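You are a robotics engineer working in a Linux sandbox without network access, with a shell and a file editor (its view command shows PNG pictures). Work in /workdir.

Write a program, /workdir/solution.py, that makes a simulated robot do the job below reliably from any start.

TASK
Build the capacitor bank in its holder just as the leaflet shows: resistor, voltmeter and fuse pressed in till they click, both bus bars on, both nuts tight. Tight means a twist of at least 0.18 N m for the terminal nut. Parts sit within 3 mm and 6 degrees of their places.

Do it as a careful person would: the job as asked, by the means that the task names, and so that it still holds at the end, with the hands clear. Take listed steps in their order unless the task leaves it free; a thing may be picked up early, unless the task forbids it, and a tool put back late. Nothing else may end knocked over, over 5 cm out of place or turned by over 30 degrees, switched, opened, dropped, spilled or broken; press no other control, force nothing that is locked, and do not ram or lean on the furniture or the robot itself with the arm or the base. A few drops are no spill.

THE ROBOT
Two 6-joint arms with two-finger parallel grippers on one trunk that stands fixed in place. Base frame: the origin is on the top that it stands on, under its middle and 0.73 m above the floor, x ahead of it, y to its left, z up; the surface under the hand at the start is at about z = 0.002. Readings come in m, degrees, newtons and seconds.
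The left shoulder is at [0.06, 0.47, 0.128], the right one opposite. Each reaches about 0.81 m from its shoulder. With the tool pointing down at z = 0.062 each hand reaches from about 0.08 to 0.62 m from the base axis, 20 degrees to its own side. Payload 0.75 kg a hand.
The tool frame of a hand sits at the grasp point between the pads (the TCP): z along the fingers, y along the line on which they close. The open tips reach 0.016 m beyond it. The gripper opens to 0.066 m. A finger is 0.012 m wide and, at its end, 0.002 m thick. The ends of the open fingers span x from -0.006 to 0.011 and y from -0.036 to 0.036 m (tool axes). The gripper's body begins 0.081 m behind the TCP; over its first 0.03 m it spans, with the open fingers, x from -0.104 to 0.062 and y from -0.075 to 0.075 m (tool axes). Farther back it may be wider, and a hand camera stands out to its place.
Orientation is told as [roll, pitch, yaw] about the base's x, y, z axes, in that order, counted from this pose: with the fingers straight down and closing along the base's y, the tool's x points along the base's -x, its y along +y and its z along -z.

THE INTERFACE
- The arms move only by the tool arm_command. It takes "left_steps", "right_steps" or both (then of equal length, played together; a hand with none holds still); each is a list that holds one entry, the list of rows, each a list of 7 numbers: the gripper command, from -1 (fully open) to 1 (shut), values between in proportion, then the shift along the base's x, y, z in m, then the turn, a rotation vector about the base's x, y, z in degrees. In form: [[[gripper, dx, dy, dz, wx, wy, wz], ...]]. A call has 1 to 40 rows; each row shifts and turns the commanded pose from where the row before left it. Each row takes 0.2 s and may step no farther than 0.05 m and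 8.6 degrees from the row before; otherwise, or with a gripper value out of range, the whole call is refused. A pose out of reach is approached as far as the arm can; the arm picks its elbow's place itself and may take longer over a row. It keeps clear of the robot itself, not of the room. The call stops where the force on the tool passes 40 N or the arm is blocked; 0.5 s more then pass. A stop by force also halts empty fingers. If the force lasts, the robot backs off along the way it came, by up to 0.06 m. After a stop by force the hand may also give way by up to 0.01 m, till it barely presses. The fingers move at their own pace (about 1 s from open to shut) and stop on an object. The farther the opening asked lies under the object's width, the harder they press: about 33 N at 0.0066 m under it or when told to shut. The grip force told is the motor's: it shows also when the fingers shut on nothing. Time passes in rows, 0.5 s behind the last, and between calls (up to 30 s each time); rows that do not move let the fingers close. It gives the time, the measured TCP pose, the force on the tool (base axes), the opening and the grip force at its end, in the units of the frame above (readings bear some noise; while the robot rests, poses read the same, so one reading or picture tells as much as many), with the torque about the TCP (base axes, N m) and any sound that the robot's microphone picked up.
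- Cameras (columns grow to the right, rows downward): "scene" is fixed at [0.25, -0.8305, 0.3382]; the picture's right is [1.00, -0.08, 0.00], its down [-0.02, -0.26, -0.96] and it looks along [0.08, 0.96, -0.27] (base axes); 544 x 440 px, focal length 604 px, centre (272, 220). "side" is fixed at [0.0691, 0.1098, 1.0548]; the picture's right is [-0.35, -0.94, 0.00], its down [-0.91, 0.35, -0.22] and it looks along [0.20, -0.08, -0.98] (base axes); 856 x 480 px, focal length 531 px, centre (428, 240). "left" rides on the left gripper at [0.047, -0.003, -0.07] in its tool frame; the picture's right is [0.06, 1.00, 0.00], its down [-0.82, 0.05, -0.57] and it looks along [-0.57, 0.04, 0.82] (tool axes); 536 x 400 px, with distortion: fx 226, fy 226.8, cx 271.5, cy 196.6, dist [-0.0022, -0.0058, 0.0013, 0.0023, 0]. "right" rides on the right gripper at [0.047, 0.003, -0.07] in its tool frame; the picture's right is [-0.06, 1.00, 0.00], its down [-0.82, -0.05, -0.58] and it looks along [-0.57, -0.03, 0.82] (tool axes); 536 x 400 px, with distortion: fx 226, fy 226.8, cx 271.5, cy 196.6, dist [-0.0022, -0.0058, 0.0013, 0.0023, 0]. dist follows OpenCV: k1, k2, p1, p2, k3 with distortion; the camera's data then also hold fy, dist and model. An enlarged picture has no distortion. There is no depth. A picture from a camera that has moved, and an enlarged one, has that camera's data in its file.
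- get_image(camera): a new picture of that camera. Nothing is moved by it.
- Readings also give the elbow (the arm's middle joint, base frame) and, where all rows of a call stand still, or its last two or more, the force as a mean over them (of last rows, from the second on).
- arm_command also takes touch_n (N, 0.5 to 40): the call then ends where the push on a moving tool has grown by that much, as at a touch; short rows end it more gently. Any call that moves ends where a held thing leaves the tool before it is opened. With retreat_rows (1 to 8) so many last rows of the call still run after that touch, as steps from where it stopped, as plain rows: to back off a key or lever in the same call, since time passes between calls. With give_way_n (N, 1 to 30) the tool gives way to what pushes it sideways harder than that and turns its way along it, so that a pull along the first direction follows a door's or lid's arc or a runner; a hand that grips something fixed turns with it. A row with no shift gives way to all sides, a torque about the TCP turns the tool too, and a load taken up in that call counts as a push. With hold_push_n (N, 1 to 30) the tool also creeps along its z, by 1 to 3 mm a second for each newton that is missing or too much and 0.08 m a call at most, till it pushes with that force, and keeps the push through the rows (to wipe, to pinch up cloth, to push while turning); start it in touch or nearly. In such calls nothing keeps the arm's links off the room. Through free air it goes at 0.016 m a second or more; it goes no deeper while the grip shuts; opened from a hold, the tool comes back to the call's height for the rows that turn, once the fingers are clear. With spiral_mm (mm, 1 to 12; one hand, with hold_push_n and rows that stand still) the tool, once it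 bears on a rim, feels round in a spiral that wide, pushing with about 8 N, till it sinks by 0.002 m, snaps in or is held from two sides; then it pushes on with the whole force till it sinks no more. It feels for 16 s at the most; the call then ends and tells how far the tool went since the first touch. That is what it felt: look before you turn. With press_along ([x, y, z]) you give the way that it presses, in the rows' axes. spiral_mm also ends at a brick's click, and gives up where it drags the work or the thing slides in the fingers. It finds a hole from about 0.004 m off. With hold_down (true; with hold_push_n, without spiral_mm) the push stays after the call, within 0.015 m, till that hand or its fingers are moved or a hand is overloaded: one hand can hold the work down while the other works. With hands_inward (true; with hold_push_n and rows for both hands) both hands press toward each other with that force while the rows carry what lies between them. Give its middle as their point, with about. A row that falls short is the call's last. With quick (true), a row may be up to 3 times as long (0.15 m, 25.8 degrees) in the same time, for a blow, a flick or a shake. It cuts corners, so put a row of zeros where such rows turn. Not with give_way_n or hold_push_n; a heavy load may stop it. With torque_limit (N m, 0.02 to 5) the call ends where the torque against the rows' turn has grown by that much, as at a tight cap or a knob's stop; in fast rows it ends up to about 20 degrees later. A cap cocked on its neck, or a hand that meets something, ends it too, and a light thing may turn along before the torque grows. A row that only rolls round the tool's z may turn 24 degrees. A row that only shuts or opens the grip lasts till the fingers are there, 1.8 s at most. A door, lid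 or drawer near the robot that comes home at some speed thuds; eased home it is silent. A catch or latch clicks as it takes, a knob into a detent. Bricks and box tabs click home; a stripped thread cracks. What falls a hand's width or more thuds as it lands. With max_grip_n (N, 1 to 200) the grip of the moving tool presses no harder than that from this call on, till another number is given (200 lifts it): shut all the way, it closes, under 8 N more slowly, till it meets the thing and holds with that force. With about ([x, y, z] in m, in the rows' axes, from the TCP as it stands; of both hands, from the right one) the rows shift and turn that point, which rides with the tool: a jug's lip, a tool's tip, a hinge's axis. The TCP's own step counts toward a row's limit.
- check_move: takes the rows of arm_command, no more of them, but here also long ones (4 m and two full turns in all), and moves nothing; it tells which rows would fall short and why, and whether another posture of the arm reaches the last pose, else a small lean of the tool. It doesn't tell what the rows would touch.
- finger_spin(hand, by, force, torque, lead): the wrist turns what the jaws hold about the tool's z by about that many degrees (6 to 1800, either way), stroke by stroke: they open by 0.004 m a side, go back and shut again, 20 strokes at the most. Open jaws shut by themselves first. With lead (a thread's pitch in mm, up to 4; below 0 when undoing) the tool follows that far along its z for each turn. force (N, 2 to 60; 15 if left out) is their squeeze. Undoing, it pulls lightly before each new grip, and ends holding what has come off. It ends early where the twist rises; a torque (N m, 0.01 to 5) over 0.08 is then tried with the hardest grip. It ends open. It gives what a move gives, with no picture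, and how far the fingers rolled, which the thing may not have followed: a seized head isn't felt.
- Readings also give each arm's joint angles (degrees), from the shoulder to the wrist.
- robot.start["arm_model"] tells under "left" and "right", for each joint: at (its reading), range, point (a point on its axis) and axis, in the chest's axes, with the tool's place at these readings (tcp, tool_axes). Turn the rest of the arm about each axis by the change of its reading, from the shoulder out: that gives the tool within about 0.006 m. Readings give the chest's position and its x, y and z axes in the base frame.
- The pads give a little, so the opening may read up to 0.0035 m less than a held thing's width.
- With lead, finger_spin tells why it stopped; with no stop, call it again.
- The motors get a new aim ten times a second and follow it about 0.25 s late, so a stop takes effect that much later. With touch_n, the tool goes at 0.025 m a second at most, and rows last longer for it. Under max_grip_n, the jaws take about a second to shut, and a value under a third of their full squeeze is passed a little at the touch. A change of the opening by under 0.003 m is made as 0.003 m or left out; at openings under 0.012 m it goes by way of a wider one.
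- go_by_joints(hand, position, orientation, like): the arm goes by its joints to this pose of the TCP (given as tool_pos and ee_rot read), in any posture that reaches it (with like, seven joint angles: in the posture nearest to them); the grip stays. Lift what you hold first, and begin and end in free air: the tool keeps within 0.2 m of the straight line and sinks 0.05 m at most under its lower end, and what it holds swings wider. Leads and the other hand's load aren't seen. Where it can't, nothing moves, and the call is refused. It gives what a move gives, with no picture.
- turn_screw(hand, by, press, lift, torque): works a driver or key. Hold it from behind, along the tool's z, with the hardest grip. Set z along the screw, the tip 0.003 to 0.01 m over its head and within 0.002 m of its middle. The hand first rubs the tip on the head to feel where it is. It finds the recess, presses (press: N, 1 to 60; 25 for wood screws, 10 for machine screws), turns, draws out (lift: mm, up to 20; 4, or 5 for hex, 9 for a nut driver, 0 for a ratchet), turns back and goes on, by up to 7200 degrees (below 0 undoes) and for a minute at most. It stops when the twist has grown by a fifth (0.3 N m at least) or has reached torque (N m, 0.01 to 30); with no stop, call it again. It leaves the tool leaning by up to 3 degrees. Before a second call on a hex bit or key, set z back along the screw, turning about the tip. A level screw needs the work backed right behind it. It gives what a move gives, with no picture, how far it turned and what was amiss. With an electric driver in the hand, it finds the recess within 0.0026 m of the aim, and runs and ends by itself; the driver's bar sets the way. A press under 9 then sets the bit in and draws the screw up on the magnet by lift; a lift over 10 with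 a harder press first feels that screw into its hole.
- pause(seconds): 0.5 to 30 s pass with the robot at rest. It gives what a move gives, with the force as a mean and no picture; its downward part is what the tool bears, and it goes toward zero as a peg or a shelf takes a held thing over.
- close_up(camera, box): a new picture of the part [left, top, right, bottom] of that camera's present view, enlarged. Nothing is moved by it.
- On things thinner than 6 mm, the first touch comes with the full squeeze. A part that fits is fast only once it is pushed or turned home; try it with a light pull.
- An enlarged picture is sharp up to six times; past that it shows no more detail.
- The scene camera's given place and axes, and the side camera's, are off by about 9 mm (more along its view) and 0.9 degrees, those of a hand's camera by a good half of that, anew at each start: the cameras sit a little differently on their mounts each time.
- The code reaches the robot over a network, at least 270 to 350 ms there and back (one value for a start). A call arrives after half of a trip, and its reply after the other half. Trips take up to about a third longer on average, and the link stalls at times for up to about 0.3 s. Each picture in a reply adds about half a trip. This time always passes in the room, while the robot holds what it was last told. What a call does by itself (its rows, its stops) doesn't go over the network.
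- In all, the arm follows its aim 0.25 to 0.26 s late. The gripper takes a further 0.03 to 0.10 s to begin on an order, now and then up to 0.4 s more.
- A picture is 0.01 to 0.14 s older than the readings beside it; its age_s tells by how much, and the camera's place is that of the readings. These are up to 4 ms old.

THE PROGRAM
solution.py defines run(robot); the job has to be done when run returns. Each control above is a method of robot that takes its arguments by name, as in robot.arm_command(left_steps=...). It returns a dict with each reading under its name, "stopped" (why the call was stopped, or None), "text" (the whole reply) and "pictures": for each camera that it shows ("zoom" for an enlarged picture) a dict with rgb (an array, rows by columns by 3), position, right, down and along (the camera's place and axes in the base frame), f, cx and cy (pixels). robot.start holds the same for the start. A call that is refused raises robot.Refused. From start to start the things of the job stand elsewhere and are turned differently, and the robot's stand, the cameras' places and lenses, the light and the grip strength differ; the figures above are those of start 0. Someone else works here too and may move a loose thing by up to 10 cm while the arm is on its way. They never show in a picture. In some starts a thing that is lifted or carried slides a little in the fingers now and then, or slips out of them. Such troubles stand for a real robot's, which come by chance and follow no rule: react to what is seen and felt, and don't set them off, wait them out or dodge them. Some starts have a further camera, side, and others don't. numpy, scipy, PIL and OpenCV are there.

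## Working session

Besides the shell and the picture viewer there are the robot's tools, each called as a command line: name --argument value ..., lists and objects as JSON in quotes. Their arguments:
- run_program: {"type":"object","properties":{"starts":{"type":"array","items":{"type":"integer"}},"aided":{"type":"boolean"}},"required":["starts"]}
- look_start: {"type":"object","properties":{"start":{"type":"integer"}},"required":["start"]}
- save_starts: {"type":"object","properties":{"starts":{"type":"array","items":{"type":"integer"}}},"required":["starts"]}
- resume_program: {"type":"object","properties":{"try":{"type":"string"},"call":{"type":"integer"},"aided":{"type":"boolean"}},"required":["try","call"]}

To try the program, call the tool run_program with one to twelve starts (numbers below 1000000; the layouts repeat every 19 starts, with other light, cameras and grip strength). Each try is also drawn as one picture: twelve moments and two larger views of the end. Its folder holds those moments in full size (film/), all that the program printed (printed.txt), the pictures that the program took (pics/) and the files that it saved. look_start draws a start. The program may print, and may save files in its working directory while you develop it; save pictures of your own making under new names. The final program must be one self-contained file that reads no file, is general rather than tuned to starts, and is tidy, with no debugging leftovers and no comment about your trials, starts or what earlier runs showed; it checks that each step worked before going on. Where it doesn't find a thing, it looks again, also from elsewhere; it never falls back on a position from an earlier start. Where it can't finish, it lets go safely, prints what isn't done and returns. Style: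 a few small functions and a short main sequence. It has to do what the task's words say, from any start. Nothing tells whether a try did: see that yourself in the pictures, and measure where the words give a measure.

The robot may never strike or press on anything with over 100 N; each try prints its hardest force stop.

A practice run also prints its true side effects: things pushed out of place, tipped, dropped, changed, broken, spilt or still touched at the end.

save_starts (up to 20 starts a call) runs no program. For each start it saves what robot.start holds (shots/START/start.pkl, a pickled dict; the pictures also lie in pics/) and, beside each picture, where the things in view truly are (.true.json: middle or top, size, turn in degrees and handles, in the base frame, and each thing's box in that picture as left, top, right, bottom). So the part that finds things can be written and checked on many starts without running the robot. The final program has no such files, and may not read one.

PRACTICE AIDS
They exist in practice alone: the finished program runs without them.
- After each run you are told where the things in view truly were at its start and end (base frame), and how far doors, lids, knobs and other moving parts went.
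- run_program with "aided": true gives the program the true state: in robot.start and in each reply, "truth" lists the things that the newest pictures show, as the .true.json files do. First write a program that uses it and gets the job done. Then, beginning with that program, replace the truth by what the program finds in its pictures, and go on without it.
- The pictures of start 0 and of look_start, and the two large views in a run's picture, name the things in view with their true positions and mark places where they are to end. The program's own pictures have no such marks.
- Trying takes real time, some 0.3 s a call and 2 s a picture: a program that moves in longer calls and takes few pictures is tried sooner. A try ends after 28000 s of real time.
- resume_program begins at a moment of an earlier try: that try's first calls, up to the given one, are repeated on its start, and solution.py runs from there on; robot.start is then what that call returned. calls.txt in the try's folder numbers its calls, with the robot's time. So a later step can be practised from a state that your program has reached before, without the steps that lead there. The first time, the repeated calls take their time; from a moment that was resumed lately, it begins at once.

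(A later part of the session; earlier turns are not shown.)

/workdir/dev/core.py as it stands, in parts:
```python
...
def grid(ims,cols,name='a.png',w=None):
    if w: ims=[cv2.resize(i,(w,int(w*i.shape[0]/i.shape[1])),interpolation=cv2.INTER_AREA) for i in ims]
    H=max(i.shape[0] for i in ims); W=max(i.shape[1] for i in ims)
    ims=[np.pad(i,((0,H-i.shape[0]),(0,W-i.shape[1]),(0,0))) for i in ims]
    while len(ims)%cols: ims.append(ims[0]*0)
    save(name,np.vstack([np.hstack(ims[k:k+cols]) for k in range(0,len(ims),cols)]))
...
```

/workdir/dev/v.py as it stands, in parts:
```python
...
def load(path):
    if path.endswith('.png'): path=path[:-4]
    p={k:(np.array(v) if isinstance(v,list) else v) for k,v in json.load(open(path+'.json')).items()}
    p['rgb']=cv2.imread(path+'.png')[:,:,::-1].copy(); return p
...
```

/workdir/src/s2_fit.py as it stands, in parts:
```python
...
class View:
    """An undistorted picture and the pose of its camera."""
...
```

```bash
cd /workdir && ls && ls src dev && wc -l src/*.py && cat src/s0_geometry.py src/s1_shapes.py
```

```text
dev
pics
runs
shots
solution.py
src
start0
survey.py
dev:
HH.pkl
P.pkl
PP.pkl
__pycache__
build.py
calib.py
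coarse.py
core.py
data.py
fing.py
fr.py
hcal.pkl
hcal.py
hcal2.py
hold.py
kin.pkl
kin0.py
kin1.pkl
kin1.py
kin2.py
kinlib.py
lay.py
m1.py
m2.py
obs.pkl
p1.py
p10.py
p11.py
p12.py
p13.py
p14.py
p15.py
p16.py
p2.py
p3.py
p4.py
p5.py
p6.py
p7.py
p8.py
p9.py
parts.pkl
parts.py
pobs.pkl
sheet.py
t_ctl.py
t_noise.py
t_survey.py
v.py
x.py

src:
s0_geometry.py
s1_shapes.py
s2_fit.py
s3_kinematics.py
s4_arm.py
s5_calibration.py
   67 src/s0_geometry.py
  114 src/s1_shapes.py
  152 src/s2_fit.py
   46 src/s3_kinematics.py
  112 src/s4_arm.py
  119 src/s5_calibration.py
  610 total
import itertools

import cv2
import numpy as np
from scipy.optimize import least_squares
from scipy.spatial import ConvexHull
from scipy.spatial.transform import Rotation

MM = 0.001
DEG = np.pi / 180


# ---------------------------------------------------------------- poses (4 x 4 matrices, or stacks of them)

def pose(shift=(0, 0, 0), turn=(0, 0, 0)):
    """The pose with this shift (m) and this rotation vector (rad)."""
    T = np.eye(4)
    T[:3, :3] = cv2.Rodrigues(np.array(turn, float))[0]
    T[:3, 3] = shift
    return T


def spin(axis, degrees):
    """The turn about the axis "x", "y" or "z"."""
    angle = np.asarray(degrees) * DEG
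    i, j = {"x": (1, 2), "y": (2, 0), "z": (0, 1)}[axis]
    T = np.tile(np.eye(4), angle.shape + (1, 1))
    T[..., i, i] = T[..., j, j] = np.cos(angle)
    T[..., j, i], T[..., i, j] = np.sin(angle), -np.sin(angle)
    return T


def flat(x, y, z, yaw):
    return pose((x, y, z)) @ spin("z", yaw)


def raised(T, height):
    return pose((0, 0, height)) @ T


def inv(T):
    out = np.array(T)
    out[..., :3, :3] = T[..., :3, :3].swapaxes(-1, -2)
    out[..., :3, 3:] = -out[..., :3, :3] @ T[..., :3, 3:]
    return out


def carry(T, points):
    points = np.asarray(points)
    return points @ T[..., :3, :3].swapaxes(-1, -2) + (T[..., :3, 3] if points.ndim == 1 else T[..., None, :3, 3])


def twist(T):
    """Shift and rotation vector of a pose, as six numbers."""
    return np.concatenate([T[..., :3, 3], Rotation.from_matrix(T[..., :3, :3]).as_rotvec()], -1)


def heading(direction):
    return np.arctan2(direction[..., 1], direction[..., 0]) / DEG


def wrapped(degrees):
    return (degrees + 180) % 360 - 180


def norm(v):
    return np.linalg.norm(v, axis=-1)


# ---------------------------------------------------------------- shapes: painted convex solids

PAINTS = {
    "plate": (200, 200, 198), "rim": (235, 235, 233), "wall": (140, 140, 138), "black": (50, 50, 54),
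    "red": (200, 55, 52), "brass": (205, 165, 60), "blue": (35, 60, 165), "green": (60, 160, 90),
    "yellow": (205, 180, 45), "orange": (205, 100, 45), "copper": (200, 125, 65), "white": (220, 220, 222),
    "lid": (65, 65, 68), "key": (165, 170, 180), "glass": (85, 80, 75), "hole": (50, 35, 20),
    "finger": (45, 43, 42), "any": (128, 128, 128),
}


def box(x, y, z, bevel=0):
    """Corners of a box with these ranges; the edges of its top are bevelled."""
    low = [(a, b, c) for a in x for b in y for c in (z[0], z[1] - bevel)]
    top = [(a, b, z[1]) for a in (x[0] + bevel, x[1] - bevel) for b in (y[0] + bevel, y[1] - bevel)]
    return np.array(low + top, float)


def lathe(profile, at=(0, 0), angles=np.arange(0, 360, 10)):
    """Corners of an upright round solid with this profile of (radius, height)."""
    return np.array([(at[0] + r * np.cos(a), at[1] + r * np.sin(a), z) for r, z in profile for a in angles * DEG])


def disc(radius, z, at=(0, 0)):
    return lathe([(radius, z - 0.05), (radius, z)], at)


class Shape:
    """Solids, given as (paint, corners in mm), with points along their edges. "any" only hides things."""

    def __init__(self, solids, spacing=1.5):
        self.solids, edges = [], []
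        for paint, corners in solids:
            corners = np.unique(corners.round(6), axis=0) * MM
            hull = ConvexHull(corners)
            normals = hull.equations[:, :3]
            self.solids.append((paint, corners[hull.vertices], np.unique(hull.equations.round(7), axis=0)))
            for i, k in itertools.product(range(len(normals)), range(3)):
                j = hull.neighbors[i, k]
                if paint != "any" and i < j and normals[i] @ normals[j] < 0.9999:
                    a, b = corners[np.delete(hull.simplices[i], k)]
                    count = int(norm(b - a) / (spacing * MM) + 0.7)
                    for t in (np.arange(count) + 0.5) / max(count, 1):
                        edges.append(np.r_[a + t * (b - a), (b - a) / norm(b - a), normals[i], normals[j],
                                           len(self.solids) - 1])
        self.edges = np.array(edges).reshape(-1, 13)
        self.corners = np.vstack([corners for _, corners, _ in self.solids])


def socket(x, length, width):
    """The four walls of a socket in the holder's front row."""
    ranges = [((x - length, x + length), sorted((FRONT_ROW + s * width, FRONT_ROW + s * (width - 3.2))))
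              for s in (-1, 1)]
    ranges += [(sorted((x + s * length, x + s * (length - 3.2))), (FRONT_ROW - width, FRONT_ROW + width))
               for s in (-1, 1)]
    return [("black", box(xs, ys, (0, 6.7))) for xs, ys in ranges]


def holder_shape():
    solids = [("plate", box((-155, 155), (-82, 38.1), (-5, 0), 1))] + socket(-85, 28.6, 11.1) + socket(0, 27.6, 16.6)
    solids += [("black", lathe([(12.8, 0), (12.8, 11.8)], (85, FRONT_ROW))), ("any", disc(11, 11.9, (85, FRONT_ROW)))]
    for x in RINGS:
        solids += [("wall", lathe([(24.7, 0), (24.7, 14)], (x, 0))), ("rim", disc(24.7, 14.05, (x, 0))),
                   ("wall", disc(21.6, 14.1, (x, 0))), ("any", box((x - 6, x + 6), (-25, -20), (0, 14.2)))]
    for paint, at in POSTS.items():
        solids += [(paint, lathe([(10.5, 0), (8.8, 63.3)], at)),
                   ("brass", lathe([(3.2, 63.3), (3.2, 73.5), (2.2, 75)], at))]
    return Shape(solids, 2)


def can_shape():
    solids = [("blue", lathe([(19, 0), (20, 1), (20, 60)])), ("lid", disc(18, 60.1)),
              ("key", box((-3.6, 3.6), (-26, -19), (1, 14))), ("any", box((-7.5, 7.5), (-20.3, -18), (14, 58)))]
    for paint, at in (("white", (0, -10)), ("red", (0, 10))):
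        solids += [(paint, lathe([(6.8, 60), (6.8, 61)], at)), ("any", lathe([(5, 60), (5, 63), (2.6, 70.5)], at))]
    return Shape(solids)


def bar_shape(paint):
    solids = [(paint, box((-119, 119), (-7.5, 7.5), (0, 3))), (paint, box((-41, -13), (-6, 6), (3, 27), 1))]
    for x in range(-108, 109, 54):
        solids += [("copper", disc(6.5, 3.1, (x, 0))), ("any", disc(4, 3.2, (x, 0)))]
    return Shape(solids)


def finger_shape(opening, halo=0):
    """Both fingers in the tool's frame; with a halo (mm) they only hide what is behind them."""
    solids = []
    for side in (-1, 1):
        tip = box((-1.6 - halo, 8.2 + halo), (-halo / 2, 1.9 + halo), (16.7 + halo,) * 2)
        root = box((-19.3 - halo, 18.6 + halo), (4.8 - halo, 23.7 + halo), (-34.3, -34.3))
        for paint, corners in (("any" if halo else "finger", np.vstack([tip, root])),
                               ("any", np.vstack([root, box((-32, 32), (0, 32), (-62, -45))]))):
            solids.append((paint, (corners + (0, opening / 2, 0)) * (1, side, 1)))
    return Shape(solids)


FRONT_ROW, RINGS, POSTS = -58, (-81, -27, 27, 81), {"black": (-135, -10), "red": (135, 10)}
PLATE_TOP = 0.007
HOLDER = holder_shape()
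SHAPES = {
    "resistor": Shape([("green", box((-25, 25), (-7.5, 7.5), (0, 22), 0.8))], 1),
    "voltmeter": Shape([("yellow", box((-24, 24), (-13, 13), (0, 24), 1)),
                        ("glass", box((-19, 19), (-2.4, 9.6), (24, 24.1)))], 1),
    "fuse": Shape([("brass", lathe([(7.7, 0), (8.7, 1.2), (8.7, 12.8)])),
                   ("orange", lathe([(9, 12.8), (9, 30.7), (8, 31.9)]))], 1),
    "can": can_shape(),
    "black bar": bar_shape("black"),
    "red bar": bar_shape("red"),
    "nut": Shape([("brass", lathe([(13.5, 3), (13.5, 17), (12.5, 18)])), ("hole", disc(3.1, 18.1)),
                  ("any", lathe([(7, 0), (7, 3)]))], 1),
}
```

```bash
cd /workdir && cat src/s2_fit.py src/s3_kinematics.py
```

```text
# ---------------------------------------------------------------- fitting shapes to pictures

def features(rgb):
    """Two hue components and a weak brightness: shading and colour casts change them little."""
    r, g, b = np.moveaxis(np.asarray(rgb, np.float32), -1, 0)
    total = r + g + b + 24
    return np.stack([(r - g) / total, ((r + g) / 2 - b) / total, 0.2 * np.log(total)], -1)


class View:
    """An undistorted picture and the pose of its camera."""

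    def __init__(self, picture, camera):
        self.rgb, self.camera = picture["rgb"], camera
        self.f, self.centre = picture["f"], np.array([picture["cx"], picture["cy"]])
        self.size = np.array(self.rgb.shape[1::-1])
        self.features = features(cv2.GaussianBlur(self.rgb.astype(np.float32), (0, 0), 0.8))

    def project(self, points):
        local = carry(inv(self.camera), points)
        return self.f * local[..., :2] / np.maximum(local[..., 2:], 1e-3) + self.centre - PIXEL

    def rays(self, pixels):
        pixels = np.atleast_2d(pixels)
        return np.c_[(pixels + PIXEL - self.centre) / self.f, np.ones(len(pixels))] @ self.camera[:3, :3].T

    def on_level(self, pixels, z):
        rays = self.rays(pixels)
        return self.camera[:3, 3] + rays * (z - self.camera[2, 3]) / np.minimum(rays[:, 2:], -1e-3)

    def inside(self, pixels, margin=2):
        return np.all((pixels >= margin) & (pixels < self.size - margin - 1), axis=-1)

    def sample(self, pixels):
        grid = np.asarray(pixels, np.float32).reshape(len(pixels), -1, 2)
        return cv2.remap(self.features, grid, None, cv2.INTER_LINEAR, borderMode=cv2.BORDER_REPLICATE)

    def cast(self, pixels, scene):
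        """Paint, depth and index in the scene of what each pixel should show ("" and -1: the ground)."""
        paints = np.full(len(pixels), "", "U8")
        depths, owners = np.full(len(pixels), np.inf), np.full(len(pixels), -1)
        rays = self.rays(pixels)
        for owner, (shape, T) in enumerate(scene):
            eye, local = carry(inv(T), self.camera[:3, 3]), rays @ T[:3, :3]
            to_camera = inv(self.camera) @ T
            for paint, corners, planes in shape.solids:
                seen = carry(to_camera, corners)
                near = np.arange(len(pixels))
                if seen[:, 2].min() > 1e-3:
                    outline = self.f * seen[:, :2] / seen[:, 2:] + self.centre
                    near = np.flatnonzero(np.all((pixels > outline.min(0) - 2) & (pixels < outline.max(0) + 2), 1))
                if len(near):
                    slope = local[near] @ planes[:, :3].T
                    t = -(planes[:, :3] @ eye + planes[:, 3]) / np.where(slope == 0, 1e-12, slope)
                    enter, leave = np.where(slope < 0, t, 0).max(1), np.where(slope < 0, np.inf, t).min(1)
                    hit = (enter < leave) & (enter < depths[near])
                    paints[near[hit]], depths[near[hit]], owners[near[hit]] = paint, enter[hit], owner
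        return paints, depths, owners


PIXEL = 0.5
PAINT_FEATURES = {paint: features(rgb) for paint, rgb in PAINTS.items()}


def edge_normals(view, T, points, tangents):
    pixels = view.project(carry(T, points))
    along = view.project(carry(T, points + 1e-4 * tangents)) - pixels
    return pixels, along[:, ::-1] * (1, -1) / np.maximum(norm(along), 1e-9)[:, None]


def outline(view, shape, T, others, most=700):
    """The shape's edge points that part two paints in this view: points, tangents, inner and outer paint."""
    sight = shape.edges[:, :3] - carry(inv(T), view.camera[:3, 3])
    edges = shape.edges[(sight * shape.edges[:, 6:9]).sum(1) * (sight * shape.edges[:, 9:12]).sum(1) < 0]
    edges = edges[view.inside(view.project(carry(T, edges[:, :3])), 4)]
    edges = edges[::len(edges) // (2 * most) + 1]
    points, tangents = edges[:, :3], edges[:, 3:6]
    pixels, normals = edge_normals(view, T, points, tangents)
    outward = view.project(carry(T, points + 1e-4 * (edges[:, 6:9] + edges[:, 9:12]))) - pixels
    sign = np.sign((outward * normals).sum(1))[:, None]
    probes = np.vstack([pixels + step * sign * normals for step in (-2.5, -0.4, 0.4, 2.5)])
    paints, depths, _ = (a.reshape(4, -1) for a in view.cast(probes, [(shape, T)] + others))
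    own = np.array([shape.solids[int(i)][0] for i in edges[:, 12]], "U8")
    depth = carry(inv(view.camera) @ T, points)[:, 2]
    keep = ((paints[0] == own) & (paints[1] == own) & (paints[2] != own) & (paints[2] == paints[3])
            & (paints[2] != "any") & (depths[1] > depth - 0.006) & (depths[2] > depth - 0.001))
    return points[keep], (tangents * sign)[keep], own[keep], paints[2][keep]


def find_edges(view, T, edges, reach):
    """Where the expected step of colour lies across each edge point: offset (px), strength, pixels, normals."""
    points, tangents, inner, outer = edges
    pixels, normals = edge_normals(view, T, points, tangents)
    steps = np.arange(-int(reach) - 2, int(reach) + 3)
    profile = view.sample(pixels[:, None] + steps[:, None] * normals[:, None])
    change = profile[:, :-2] - profile[:, 2:]
    behind = np.array([PAINT_FEATURES.get(paint, seen) for paint, seen in zip(outer, profile[:, -1])])
    wanted = np.array([PAINT_FEATURES[paint] for paint in inner]) - behind
    wanted[np.isin(inner, ("black", "finger")) & (outer == ""), 2] = -0.15
    size = np.maximum(norm(wanted), 0.05)
    score = np.einsum("nsk,nk->ns", change, wanted / size[:, None] ** 2)
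    peaks = (score[:, 1:-1] >= score[:, :-2]) & (score[:, 1:-1] >= score[:, 2:])
    ranked = np.where(peaks, np.minimum(score[:, 1:-1], 0.5), 0) * np.exp(-0.7 * (steps[2:-2] / reach) ** 2)
    best, rows = ranked.argmax(1) + 1, np.arange(len(points))
    a, b, c = (score[rows, best + k] for k in (-1, 0, 1))
    offset = steps[best + 1] + np.clip(0.5 * (a - c) / np.minimum(a - 2 * b + c, -1e-6), -0.5, 0.5)
    return offset, np.clip((b - 0.06) / 0.12, 0, 1) * (ranked.max(1) > 0), pixels, normals


def fit(views, shape, T, spread, reach, others=(), prior=None):
    """Move a shape onto its edges in the views, searching up to reach (m) away.

    spread: how far (3 x m, 3 x rad, in its own axes) it may lie from the prior pose.
    Returns the pose, the share of its outline that was found, and the information matrix.
    """
    prior, stiffness = T if prior is None else prior, np.diag(1 / np.square(spread))
    scales = [view.f / max(carry(inv(view.camera), T[:3, 3])[2], 0.08) for view in views]
    for stage, shrink in enumerate((1, 0.7, 0.45, 0.25, 0.12, 0, 0)):
        if stage in (0, 2, 5):
            outlines = [outline(view, shape, T, list(others)) for view in views]
        found = []
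        for view, edges, scale in zip(views, outlines, scales):
            if len(edges[0]):
                span = np.clip(reach * scale * shrink, 3, 60)
                offset, strength, pixels, normals = find_edges(view, T, edges, span)
                found.append((view, edges[0], pixels + offset[:, None] * normals, normals, strength, span))
        if not found:
            return T, 0.0, np.zeros((6, 6))
        for _ in range(3):
            error = twist(inv(prior) @ T)
            information, pull, share = np.zeros((6, 6)), -stiffness @ error, []
            for view, points, targets, normals, strength, span in found:
                miss = ((targets - view.project(carry(T, points))) * normals).sum(1)
                weight = strength / (1 + (miss / (0.3 * span)) ** 2) ** 2 / (span * 0.7) ** 2
                slopes = edge_slopes(view, T, points, normals)
                information += slopes.T @ (weight[:, None] * slopes)
                pull += slopes.T @ (weight * miss)
                share.append(strength * (np.abs(miss) < 1.5))
            step = np.linalg.solve(information + stiffness, pull)
            T = T @ pose(step[:3], step[3:])
    return T, float(np.concatenate(share).mean()), information


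def edge_slopes(view, T, points, normals):
    """How each edge point moves across its edge (px) with a small motion of the shape in its own axes."""
    to_camera = inv(view.camera) @ T
    local = carry(to_camera, points)
    across = np.c_[normals, -(normals * local[:, :2]).sum(1) / local[:, 2]] * (view.f / local[:, 2:])
    across = across @ to_camera[:3, :3]
    return np.c_[across, np.cross(points, across)]


# ---------------------------------------------------------------- the arms' joints (degrees)

LINKS = [("z", (0, 0, 0)), ("y", (0, 0, 0)), ("y", (0.06, 0, 0.3)), ("z", (0, 0, 0.3)), ("y", (0, 0, 0)),
         ("z", (0, 0, 0.1997))]
LINK_POSES = [pose(shift) for _, shift in LINKS]
JOINT_LOW, JOINT_HIGH = np.array([-120, -95, 22, -110, 8, -165]), np.array([120, 66, 165, 110, 122, 165])


def link_frames(shoulder, joints):
    frames = [pose(shoulder)]
    for k, (axis, _) in enumerate(LINKS):
        frames.append(frames[-1] @ LINK_POSES[k] @ spin(axis, joints[..., k]))
    return frames[1:]


def tool_at(shoulder, joints):
    return link_frames(shoulder, joints)[-1]


def joints_for(shoulder, tool):
    """The joint angles, elbow up, that put the tool there; out of reach the elbow comes out straight."""
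    wrist = tool[..., :3, 3] - LINKS[5][1][2] * tool[..., :3, 2] - shoulder
    (offset, _, rise), fore = LINKS[2][1], LINKS[3][1][2]
    upper, crook = np.hypot(offset, rise), np.arctan2(offset, rise)
    bend = np.arccos(np.clip((norm(wrist) ** 2 - upper ** 2 - fore ** 2) / (2 * upper * fore), -1, 1))
    lean = np.arctan2(norm(wrist[..., :2]), wrist[..., 2]) - np.arctan2(np.sin(bend), upper / fore + np.cos(bend))
    waist, lift, elbow = heading(wrist), (lean - crook) / DEG, (bend + crook) / DEG
    R = spin("y", -lift - elbow) @ spin("z", -waist) @ tool
    return np.stack([waist, lift, elbow, heading(R[..., 2]), np.arccos(np.clip(R[..., 2, 2], -1, 1)) / DEG,
                     heading(R[..., 2, :] * (-1, 1, 1, 1))], -1)


def within_reach(joints):
    return np.all((joints >= JOINT_LOW) & (joints <= JOINT_HIGH), axis=-1)


def lag_range(joints):
    """How far the aim of each joint lies from its reading: the sag, less and plus the friction."""
    lift, fore = joints[1] * DEG, (joints[1] + joints[2]) * DEG
    hand = tool_at(np.zeros(3), np.r_[0, joints[1:]])[0, 2]
    sag = -np.array([0, 0.83 * np.sin(lift + 0.2) + 0.66 * np.sin(fore) + 0.26 * hand,
                     0.45 * np.sin(fore) + 0.18 * hand, 0, 0, 0])
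    friction = np.array([0.1, 0.1 + 0.45 * abs(sag[1]), 0.27, 0.12, 0.16, 0.1])
    return sag - friction, sag + friction
```

```bash
cd /workdir && cat src/s4_arm.py src/s5_calibration.py && cat dev/core.py dev/build.py dev/t_survey.py dev/lay.py
```

```text
# ---------------------------------------------------------------- an arm with its gripper and camera

DOWN = np.diag([-1.0, 1, -1, 1])
FULL_OPENING = 0.066


def camera_pose(picture):
    axes = Rotation.from_matrix(np.array([picture["right"], picture["down"], picture["along"]]).T)
    return pose(picture["position"], axes.as_rotvec())


class Arm:
    """Poses and joint angles are the true ones, as far as the calibration (offsets, mount) knows them."""

    def __init__(self, robot, name):
        self.robot, self.name = robot, name
        self.shoulder = carry(pose(robot.start["chest position"]), robot.start["arm_model"][name]["point"][1])
        self.lens = robot.start["pictures"][name]
        self.offsets, self.grip = np.zeros(6), -1.0
        self.take(robot.start)
        self.mount = inv(self.tool) @ camera_pose(self.lens)

    def take(self, reply, aim=None):
        """Note the readings of a reply. Without a known aim, the joints are taken to rest at their sag."""
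        turn = Rotation.from_euler("xyz", reply[self.name + "_ee_rot"], degrees=True).as_rotvec()
        self.read = joints_for(self.shoulder, pose(reply[self.name + "_tool_pos"], turn) @ DOWN)
        self.opening, self.reply = reply[self.name + "_grip_width"], reply
        self.aim = self.read + np.mean(lag_range(self.read), 0) if aim is None else aim

    @property
    def joints(self):
        return self.read + self.offsets

    @property
    def tool(self):
        return tool_at(self.shoulder, self.joints)

    def command(self, aims, rest, **options):
        """Lead the joints' aim through these angles, then stand still for some rows."""
        poses = tool_at(self.shoulder, np.vstack([self.aim] + list(aims) + [aims[-1]] * rest))
        rows = np.c_[np.full(len(poses) - 1, self.grip), np.diff(poses[:, :3, 3], axis=0),
                     twist(poses[1:] @ inv(poses[:-1]))[:, 3:] / DEG]
        for first in range(0, len(rows), 40):
            reply = self.robot.arm_command(**{self.name + "_steps": [rows[first:first + 40].tolist()]}, **options)
            if reply["stopped"]:
                return self.take(reply)
        self.take(reply, aims[-1])

    def follow(self, path, rest=2, pace=0.04, **options):
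        """Move through these joint angles in free air, leading each joint by its sag and friction."""
        here, lag, aims = self.joints, self.aim - self.read, []
        for goal in path:
            steps = np.linspace(here, goal, 9)
            poses = tool_at(self.shoulder, steps)
            moves = twist(inv(poses[:-1]) @ poses[1:])
            rows = int(8 * max(norm(moves[:, :3]).max() / pace, norm(moves[:, 3:]).max() / (7 * DEG))) + 1
            for joints in np.linspace(here, goal, rows + 1)[1:]:
                lag = np.clip(lag + (goal - here) / rows, *lag_range(joints))
                aims.append(joints - self.offsets + lag)
            here = goal
        self.command(aims, rest, **options)
        self.aim = self.read + np.clip(self.aim - self.read, *lag_range(self.read))
        return not self.reply["stopped"]

    def trim(self, target, points):
        """A short step that brings these points of the tool to where the target pose has them.

        Waist and shoulder stay, since they start with a jerk.
        """
        def miss(joints):
            tool = tool_at(self.shoulder, joints)
            gaps = (carry(tool, points) - carry(target, points)) * (1, 1, 0.5) / np.sqrt(len(points))
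            return np.r_[gaps.ravel() / MM, 0.3 * twist(inv(target) @ tool)[3:] / DEG]

        error = miss(self.joints)
        slopes = np.array([(miss(self.joints + 0.1 * step) - error) / 0.1 for step in np.eye(6)[2:]]).T
        step = np.r_[0, 0, np.linalg.lstsq(slopes, -error, rcond=None)[0]]
        self.command(np.linspace(self.aim, self.aim + 0.85 * step, int(abs(step).max() / 0.8) + 2)[1:], 1)

    def set_opening(self, opening):
        self.grip = float(np.clip(1 - 2 * opening / FULL_OPENING, -1, 1))
        self.command([self.aim], 1)

    def view(self, points=None):
        """A picture, enlarged around these points of the room if any are given."""
        size = np.array(self.lens["rgb"].shape[1::-1])
        middle, scale = size / 2, 1.0
        if points is not None:
            local = carry(inv(self.tool @ self.mount), points)
            pixels = self.lens["f"] * local[:, :2] / np.maximum(local[:, 2:], 0.02) + (self.lens["cx"], self.lens["cy"])
            low, high = np.clip([pixels.min(0), pixels.max(0)], 0, size)
            scale = np.clip(((high - low + 16) / size).max(), 0.2, 1)
            middle = np.clip((low + high) / 2, scale * size / 2, size - scale * size / 2)
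        corners = np.r_[middle - scale * size / 2, middle + scale * size / 2].round().astype(int)
        reply = self.robot.close_up(camera=self.name, box=corners.tolist())
        return View(reply["pictures"]["zoom"], self.tool @ self.mount)

    def fingers(self):
        return finger_shape(self.opening / MM, 1.5), self.tool

    def reachable(self, tool):
        """Joint angles for this pose, leaning the tool about its grasp point as far as the reach demands."""
        outward = tool[:3, 3] - self.shoulder
        axis = np.cross(tool[:3, 2], outward)
        for lean in range(0, 60, 2):
            turn = pose(turn=axis / norm(axis) * lean * DEG)
            joints = joints_for(self.shoulder, pose(tool[:3, 3]) @ turn @ pose(-tool[:3, 3]) @ tool)
            if joints[2] >= JOINT_LOW[2] and joints[4] <= JOINT_HIGH[4]:
                break
        return joints


# ---------------------------------------------------------------- finding the holder and calibrating the arms on it

class Trouble(Exception):
    """A step that could not be done."""


def aimed(arm, point, distance, outward=0, sideways=0, roll=0):
    """The joint angles from which the hand's camera sees the point, with the tool leaning and rolled so."""
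    bearing = flat(*point, heading(point - arm.shoulder))
    return arm.reachable(bearing @ spin("y", -outward) @ spin("x", sideways) @ spin("z", roll) @ DOWN
                         @ pose((-0.02, 0, -distance)))


def park(arm):
    """Take the hand up and out of the other one's way."""
    here = arm.tool
    arm.follow([arm.reachable(raised(here, max(0.2 - here[2, 3], 0))),
                arm.reachable(pose(arm.shoulder + (0.26, 0, 0.17)) @ DOWN)], 0)


def from_above(view, height, step):
    """The view laid out on a level: its features, which cells it sees, and the cells' places."""
    xs, ys = np.arange(0, 0.7, step), np.arange(-0.6, 0.6, step)
    places = np.stack(np.broadcast_arrays(xs[:, None], ys[None], height), -1)
    pixels = view.project(places)
    return view.sample(pixels), view.inside(pixels).astype(np.float32), places


def find_holder(view, others):
    """The holder's pose and found share, from where the pattern of its plate and sockets matches best."""
    def contrast(light, seen):
        fine, coarse = (cv2.GaussianBlur(light * seen, (0, 0), s) / (cv2.GaussianBlur(seen, (0, 0), s) + 1e-3)
                        for s in (1.5, 7))
        return np.tanh((fine - coarse) / 0.06) * seen

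    colours, seen, places = from_above(view, PLATE_TOP, 2 * MM)
    picture, guesses = contrast(colours[..., 2], seen), []
    cells = np.stack(np.meshgrid(*[np.arange(-180, 181, 2)] * 2, 0, indexing="ij"), -1)[:, :, 0]
    for yaw in range(-130, -49, 4):
        x, y, _ = np.moveaxis(carry(spin("z", -yaw), cells), -1, 0)
        pattern = np.where((abs(x) < 155) & (y > -82) & (y < 38), 0.12, 0).astype(np.float32)
        pattern[np.hypot(x - 85, y - FRONT_ROW) < 13] = -0.12
        for middle, length, width in ((-85, 29, 11.5), (0, 28, 17)):
            pattern[abs(np.maximum(abs(x - middle) - length, abs(y - FRONT_ROW) - width) + 2.5) < 2.5] = -0.12
        pattern = contrast(pattern, np.ones_like(pattern))
        match = cv2.filter2D(picture, -1, pattern / np.sum(pattern ** 2), borderType=cv2.BORDER_CONSTANT)
        guesses.append((match.max(), *places.reshape(-1, 3)[match.argmax()], yaw))
    return max((fit_holder(view, flat(*guess[1:]), others) for guess in sorted(guesses)[-4:]), key=lambda f: f[1])


def fit_holder(view, guess, others):
    spread = [0.03] * 3 + [0.1] * 3
    return fit([view], HOLDER, fit([view], HOLDER, guess, spread, 0.015, others)[0], spread, 0.005, others)


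def sighting(view, T, information):
    """A fitted pose as the camera saw it, and the matrix that scales its errors to their spread."""
    spread = np.linalg.inv(information + 0.01 * np.eye(6)) + np.diag(np.repeat([0.2 * MM, 0.12 * DEG], 3) ** 2)
    return inv(view.camera) @ T, np.linalg.cholesky(np.linalg.inv(spread)).T


def adjust(arms, told, holder, sightings):
    """Set the arms' joint offsets and camera mounts to what explains the sightings; returns the holder's pose."""
    spread = np.r_[np.tile([1.2, 0.8, 0.8, 2.5, 1.2, 3] + [4 * MM] * 3 + [0.4 * DEG] * 3, 2), 0.05, 0.05, 10]

    def apply(x):
        for arm, mount, own in zip(arms, told, (x * spread)[:24].reshape(2, 12)):
            arm.offsets, arm.mount = own[:6], pose(own[6:9], own[9:]) @ mount
        dx, dy, turn = (x * spread)[24:]
        return flat(holder[0, 3] + dx, holder[1, 3] + dy, PLATE_TOP, heading(holder[:, 0]) + turn)

    def errors(x):
        place, misses = apply(x), []
        for arm, read, seen, scale in sightings:
            chain = np.eye(4) if read is None else inv(place) @ tool_at(arm.shoulder, read + arm.offsets)
            misses.append(scale @ twist(chain @ arm.mount @ seen))
        return np.concatenate(misses + [x])

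    return apply(least_squares(errors, np.zeros(27), loss="soft_l1", f_scale=2, max_nfev=30).x)


def calibrate(arms):
    """Show the holder to each hand's camera from many sides; returns the holder's pose."""
    told, sightings, holder = [arm.mount for arm in arms], [], None
    looks = [(30, 0.24, 10, 0, 60), (30, 0.18, 10, 0, 140), (80, 0.17, 0, 0, 90), (70, 0.17, 15, 25, 30),
             (-30, 0.18, 35, 0, -20), (60, 0.16, 10, -25, -80), (50, 0.15, 5, 0, -140), (110, 0.15, 0, 0, -60),
             (60, 0.26, 40, 0, 0)]
    for arm in arms:
        views, side = [], np.sign(arm.shoulder[1])
        for y, x in itertools.product((0.03, 0.15), (0.35, 0.25, 0.45)):
            if holder is None:
                arm.follow([aimed(arm, np.array([x, side * y, 0]), 0.28, 10, 0, side * 55)])
                found, share, _ = find_holder(arm.view(), [arm.fingers()])
                holder = found if share > 0.5 else None
        if holder is None:
            raise Trouble("the holder was not found")
        for along, distance, outward, sideways, roll in looks:
            point = carry(holder, (-side * along * MM, -0.025, 0))
            arm.follow([aimed(arm, point, distance, outward, side * sideways, side * roll)])
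            views.append(view := arm.view())
            found, share, information = fit_holder(view, holder, [arm.fingers()])
            if share < 0.6:
                found, share, information = find_holder(view, [arm.fingers()])
            if share >= 0.6:
                sightings.append((arm, arm.read, *sighting(view, found, information)))
                holder = adjust(arms, told, holder, sightings)
        if sum(seen[0] is arm for seen in sightings) < 5:
            raise Trouble("the holder could not be seen well enough")
        for view in views:
            view.camera = arm.mount
        found, share, information = fit(views, finger_shape(arm.opening / MM), np.eye(4),
                                        [2 * MM] * 3 + [0.2 * DEG] * 3, 0.005)
        if share > 0.6:
            sightings.append((arm, None, *sighting(views[0], found, information)))
            holder = adjust(arms, told, holder, sightings)
        park(arm)
    return holder
import glob,json,pickle,os,sys
def _src(pats):
    for p in pats:
        for f in sorted(glob.glob('/workdir/src/'+p)):
            exec(compile(open(f).read(),f,'exec'),globals())
_src(os.environ.get('SRC','s[0-2]_*.py').split())
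np.set_printoptions(precision=2,suppress=True,linewidth=170)
def campose(p):
    T=np.eye(4); T[:3,:3]=Rotation.from_matrix(np.array([p['right'],p['down'],p['along']]).T).as_matrix(); T[:3,3]=p['position']; return T
def loadpic(path):
    if path.endswith('.png'): path=path[:-4]
    p={k:(np.array(v) if isinstance(v,list) else v) for k,v in json.load(open(path+'.json')).items()}
    p['rgb']=cv2.imread(path+'.png')[:,:,::-1].copy()
    return undist(p)
def undist(p):
    if 'dist' in p:
        p=dict(p)
        K=np.array([[p['f'],0,p['cx']],[0,p['fy'],p['cy']],[0,0,1]]); K2=K.copy(); K2[1,1]=p['f']
        p['rgb']=cv2.undistort(p['rgb'],K,np.array(p.pop('dist')),None,K2)
    return p
def loadview(path):
    p=loadpic(path); return View(p,campose(p))
def draw(view,shape,T,others=(),img=None,k=2,reach=3):
    if img is None: img=cv2.resize(view.rgb,None,fx=k,fy=k,interpolation=cv2.INTER_CUBIC)
    e=outline(view,shape,T,list(others))
    if len(e[0]):
        off,st,px,n=find_edges(view,T,e,reach)
        for p,s,o in zip(px,st,off):
            cv2.circle(img,tuple(((p+0.5)*k-0.5).round().astype(int)),1,(0,255,0) if s>0.5 and abs(o)<1.5 else (255,0,255),-1 if k>1 else 1)
    return img
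def save(name,rgb): cv2.imwrite('/workdir/pics/'+name,np.ascontiguousarray(rgb[:,:,::-1]))
def grid(ims,cols,name='a.png',w=None):
    if w: ims=[cv2.resize(i,(w,int(w*i.shape[0]/i.shape[1])),interpolation=cv2.INTER_AREA) for i in ims]
    H=max(i.shape[0] for i in ims); W=max(i.shape[1] for i in ims)
    ims=[np.pad(i,((0,H-i.shape[0]),(0,W-i.shape[1]),(0,0))) for i in ims]
    while len(ims)%cols: ims.append(ims[0]*0)
    save(name,np.vstack([np.hstack(ims[k:k+cols]) for k in range(0,len(ims),cols)]))
def show6(T): t=twist(T); return np.r_[t[:3]*1000,t[3:]/DEG]
import glob,sys
s=''.join(open(f).read() for f in sorted(glob.glob('/workdir/src/s*_*.py')))
for f in sys.argv[1:]: s+='\n\n'+open('/workdir/dev/'+f).read()
open('/workdir/solution.py','w').write(s); compile(s,'s','exec'); print(len(s.splitlines()),'lines')
import pickle,time
np.set_printoptions(precision=2,suppress=True,linewidth=170)
def packed(v): return dict(pic=dict(rgb=v.rgb,f=v.f,cx=v.centre[0],cy=v.centre[1]),cam=v.camera)
def run(robot):
    arms=[Arm(robot,n) for n in('left','right')]
    for a in arms: park(a)
    holder=calibrate(arms)
    print('holder',holder[:3,3]*1000,round(heading(holder[:,0]),2),'t',arms[1].reply['t'])
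    out=[]
    for a in arms:
        side=np.sign(a.shoulder[1])
        for x,y in((.13,.22),(.29,.2),(.44,.18)):
            a.follow([a.reachable(pose((x,side*y,.27))@DOWN)])
            r=robot.close_up(camera=a.name,box=[0,0,536,400]); v=View(r['pictures']['zoom'],a.tool@a.mount)
            Z=[]; truth=[t for t in r.get('truth',[]) if 'centre' in t]
            for t in truth:
                px=v.project(np.array(t['centre']))
                if v.inside(px,10) and px[1]<200 and t['name']!='leaflet':
                    h=.125 if 'bar' in t['name'] else .04
                    Z.append((t,packed(a.view(np.array(t['centre'])+h*np.array([[1,0,0],[-1,0,0],[0,1,0],[0,-1,0]])))))
            out.append(dict(packed(v),h=a.name,tool=a.tool,opening=a.opening,truth=truth,zooms=Z))
        park(a)
    pickle.dump(dict(holder=holder,views=out),open('survey.pkl','wb'))
from coarse import *
MINE=('can capacitor','red bus bar','black bus bar','terminal nut','voltmeter','bleed resistor','fuse cartridge')
def things(s):
    out={}
    for f in glob.glob(f'/workdir/shots/{s}/pics/*.true.json'):
        for t in json.load(open(f))['things']: out[(t['name'],tuple(t.get('centre',t.get('top',[0]*3))))]=t
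    return list(out.values())
if __name__=='__main__':
    H=Shape(holder(P0),2); ims=[]; HH={}
    col={'can capacitor':(0,0,255),'red bus bar':(255,0,0),'black bus bar':(0,0,0),'terminal nut':(200,160,0),'voltmeter':(255,230,0),'bleed resistor':(0,180,0),'fuse cartridge':(255,120,0),'leaflet':(150,150,150)}
    for s in range(19):
        v=loadview(f'/workdir/shots/{s}/pics/000_side'); T,sh,sc=find_holder(v,H); HH[s]=T
        im=np.full((270,480,3),255,np.uint8); P=lambda p:(int(240-p[1]*330),int(255-p[0]*330))
        def rect(c,sz,yaw,cl,th=1):
            q=carry(flat(c[0],c[1],0,yaw),[(a*sz[0]/2,b*sz[1]/2,0) for a,b in((1,1),(1,-1),(-1,-1),(-1,1))]); cv2.polylines(im,[np.array([P(p) for p in q])],True,cl,th)
        rect(carry(T,(0,-.022,0)),(.31,.12),heading(T[:3,0]),(90,90,90))
        th=things(s)+[t for t in things(s+19)]
        L=sorted({(t['centre'][0],t['centre'][1],t['yaw']) for t in th if t['name']=='leaflet'},key=lambda a:a[1])
        print(s,show6(T)[[0,1,5]].round(0),L)
        for t in th:
            if 'centre' not in t: continue
            sz=t['size']
            if t['name']=='fuse cartridge': sz=(.018,.032)
            rect(t['centre'],sz,t['yaw'],col.get(t['name'],(255,0,255)),2 if t['name'] in MINE else 1)
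        for y in(-.47,.47): cv2.circle(im,P((.06,y)),int(.59*330),(170,220,220),1)
        cv2.putText(im,str(s),(3,15),0,.5,(0,0,0),1); cv2.rectangle(im,(0,0),(479,269),(0,0,0))
        ims.append(im)
    pickle.dump(HH,open('HH.pkl','wb'))
    grid(ims,4)
```

```bash
cd /workdir && cat > dev/sv.py <<'EOF'
import os
os.environ.setdefault('SRC','s[0-9]_*.py')
from core import *
def survey(s):
    d=pickle.load(open(f'/workdir/runs/013_start{s}/survey.pkl','rb'))
    for v in d['views']:
        v['view']=View(v['pic'],v['cam'])
    return d
STARTS=(2,4,23,28,31,34,35,44)
if __name__=='__main__':
    for s in (2,23):
        d=survey(s)
        grid([v['view'].rgb for v in d['views']],3,f'sv{s}.png')
    for t in d['views'][1]['truth']: print(t)
EOF
cd dev && python3 sv.py; ls ../start0/pics
```

```text
{'name': 'can capacitor', 'centre': [0.484, -0.155, 0.037], 'size': [0.04, 0.046, 0.07], 'yaw': -89.0, 'tilt': 0, 'foot_top_z': [0.002, 0.073]}
{'name': 'can capacitor', 'centre': [0.445, 0.048, 0.037], 'size': [0.04, 0.046, 0.07], 'yaw': 150.0, 'tilt': 0, 'foot_top_z': [0.002, 0.073]}
{'name': 'can capacitor', 'centre': [0.44, 0.168, 0.037], 'size': [0.04, 0.046, 0.07], 'yaw': 146.0, 'tilt': 0, 'foot_top_z': [0.002, 0.073]}
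{'name': 'can capacitor', 'centre': [0.152, 0.126, 0.035], 'size': [0.04, 0.046, 0.07], 'yaw': -65.0, 'tilt': 0, 'foot_top_z': [0.0, 0.071]}
{'name': 'red bus bar', 'centre': [0.252, -0.338, 0.016], 'size': [0.238, 0.015, 0.027], 'yaw': 91.0, 'tilt': 0, 'foot_top_z': [0.002, 0.029]}
{'name': 'black bus bar', 'centre': [0.118, -0.202, 0.014], 'size': [0.238, 0.015, 0.027], 'yaw': 123.0, 'tilt': 0, 'foot_top_z': [0.0, 0.027]}
{'name': 'terminal nut', 'centre': [0.455, -0.321, 0.011], 'size': [0.027, 0.027, 0.018], 'yaw': 178.0, 'tilt': 0, 'foot_top_z': [0.002, 0.02]}
{'name': 'terminal nut', 'centre': [0.36, -0.315, 0.011], 'size': [0.027, 0.027, 0.018], 'yaw': -86.0, 'tilt': 0, 'foot_top_z': [0.002, 0.02]}
{'name': 'voltmeter', 'centre': [0.47, -0.46, 0.014], 'size': [0.048, 0.026, 0.024], 'yaw': 173.0, 'tilt': 0, 'foot_top_z': [0.002, 0.026]}
{'name': 'bleed resistor', 'centre': [0.466, -0.066, 0.01], 'size': [0.05, 0.015, 0.022], 'yaw': -26.0, 'tilt': 90, 'foot_top_z': [0.002, 0.017]}
{'name': 'fuse cartridge', 'centre': [0.48, -0.373, 0.011], 'size': [0.018, 0.018, 0.032], 'yaw': 177.0, 'tilt': 90, 'foot_top_z': [0.002, 0.02]}
{'name': 'brass spacer', 'centre': [0.265, -0.52, 0.015], 'size': [0.018, 0.018, 0.026], 'yaw': -90.0, 'tilt': 0, 'foot_top_z': [0.002, 0.028]}
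{'name': 'thrust collar', 'centre': [0.335, -0.52, 0.007], 'size': [0.022, 0.022, 0.01], 'yaw': -90.0, 'tilt': 0, 'foot_top_z': [0.002, 0.012]}
{'name': 'thumb nut', 'centre': [0.405, -0.52, 0.011], 'size': [0.027, 0.027, 0.018], 'yaw': -90.0, 'tilt': 0, 'foot_top_z': [0.002, 0.02]}
{'name': 'green stator coil', 'centre': [0.335, -0.585, 0.013], 'size': [0.034, 0.034, 0.022], 'yaw': -40.0, 'tilt': 0, 'foot_top_z': [0.002, 0.024]}
{'name': 'green stator coil', 'centre': [0.265, -0.585, 0.013], 'size': [0.034, 0.034, 0.022], 'yaw': 110.0, 'tilt': 0, 'foot_top_z': [0.002, 0.024]}
000_left.json
000_left.png
000_right.json
000_right.png
000_scene.json
000_scene.png
000_side.json
000_side.png
```

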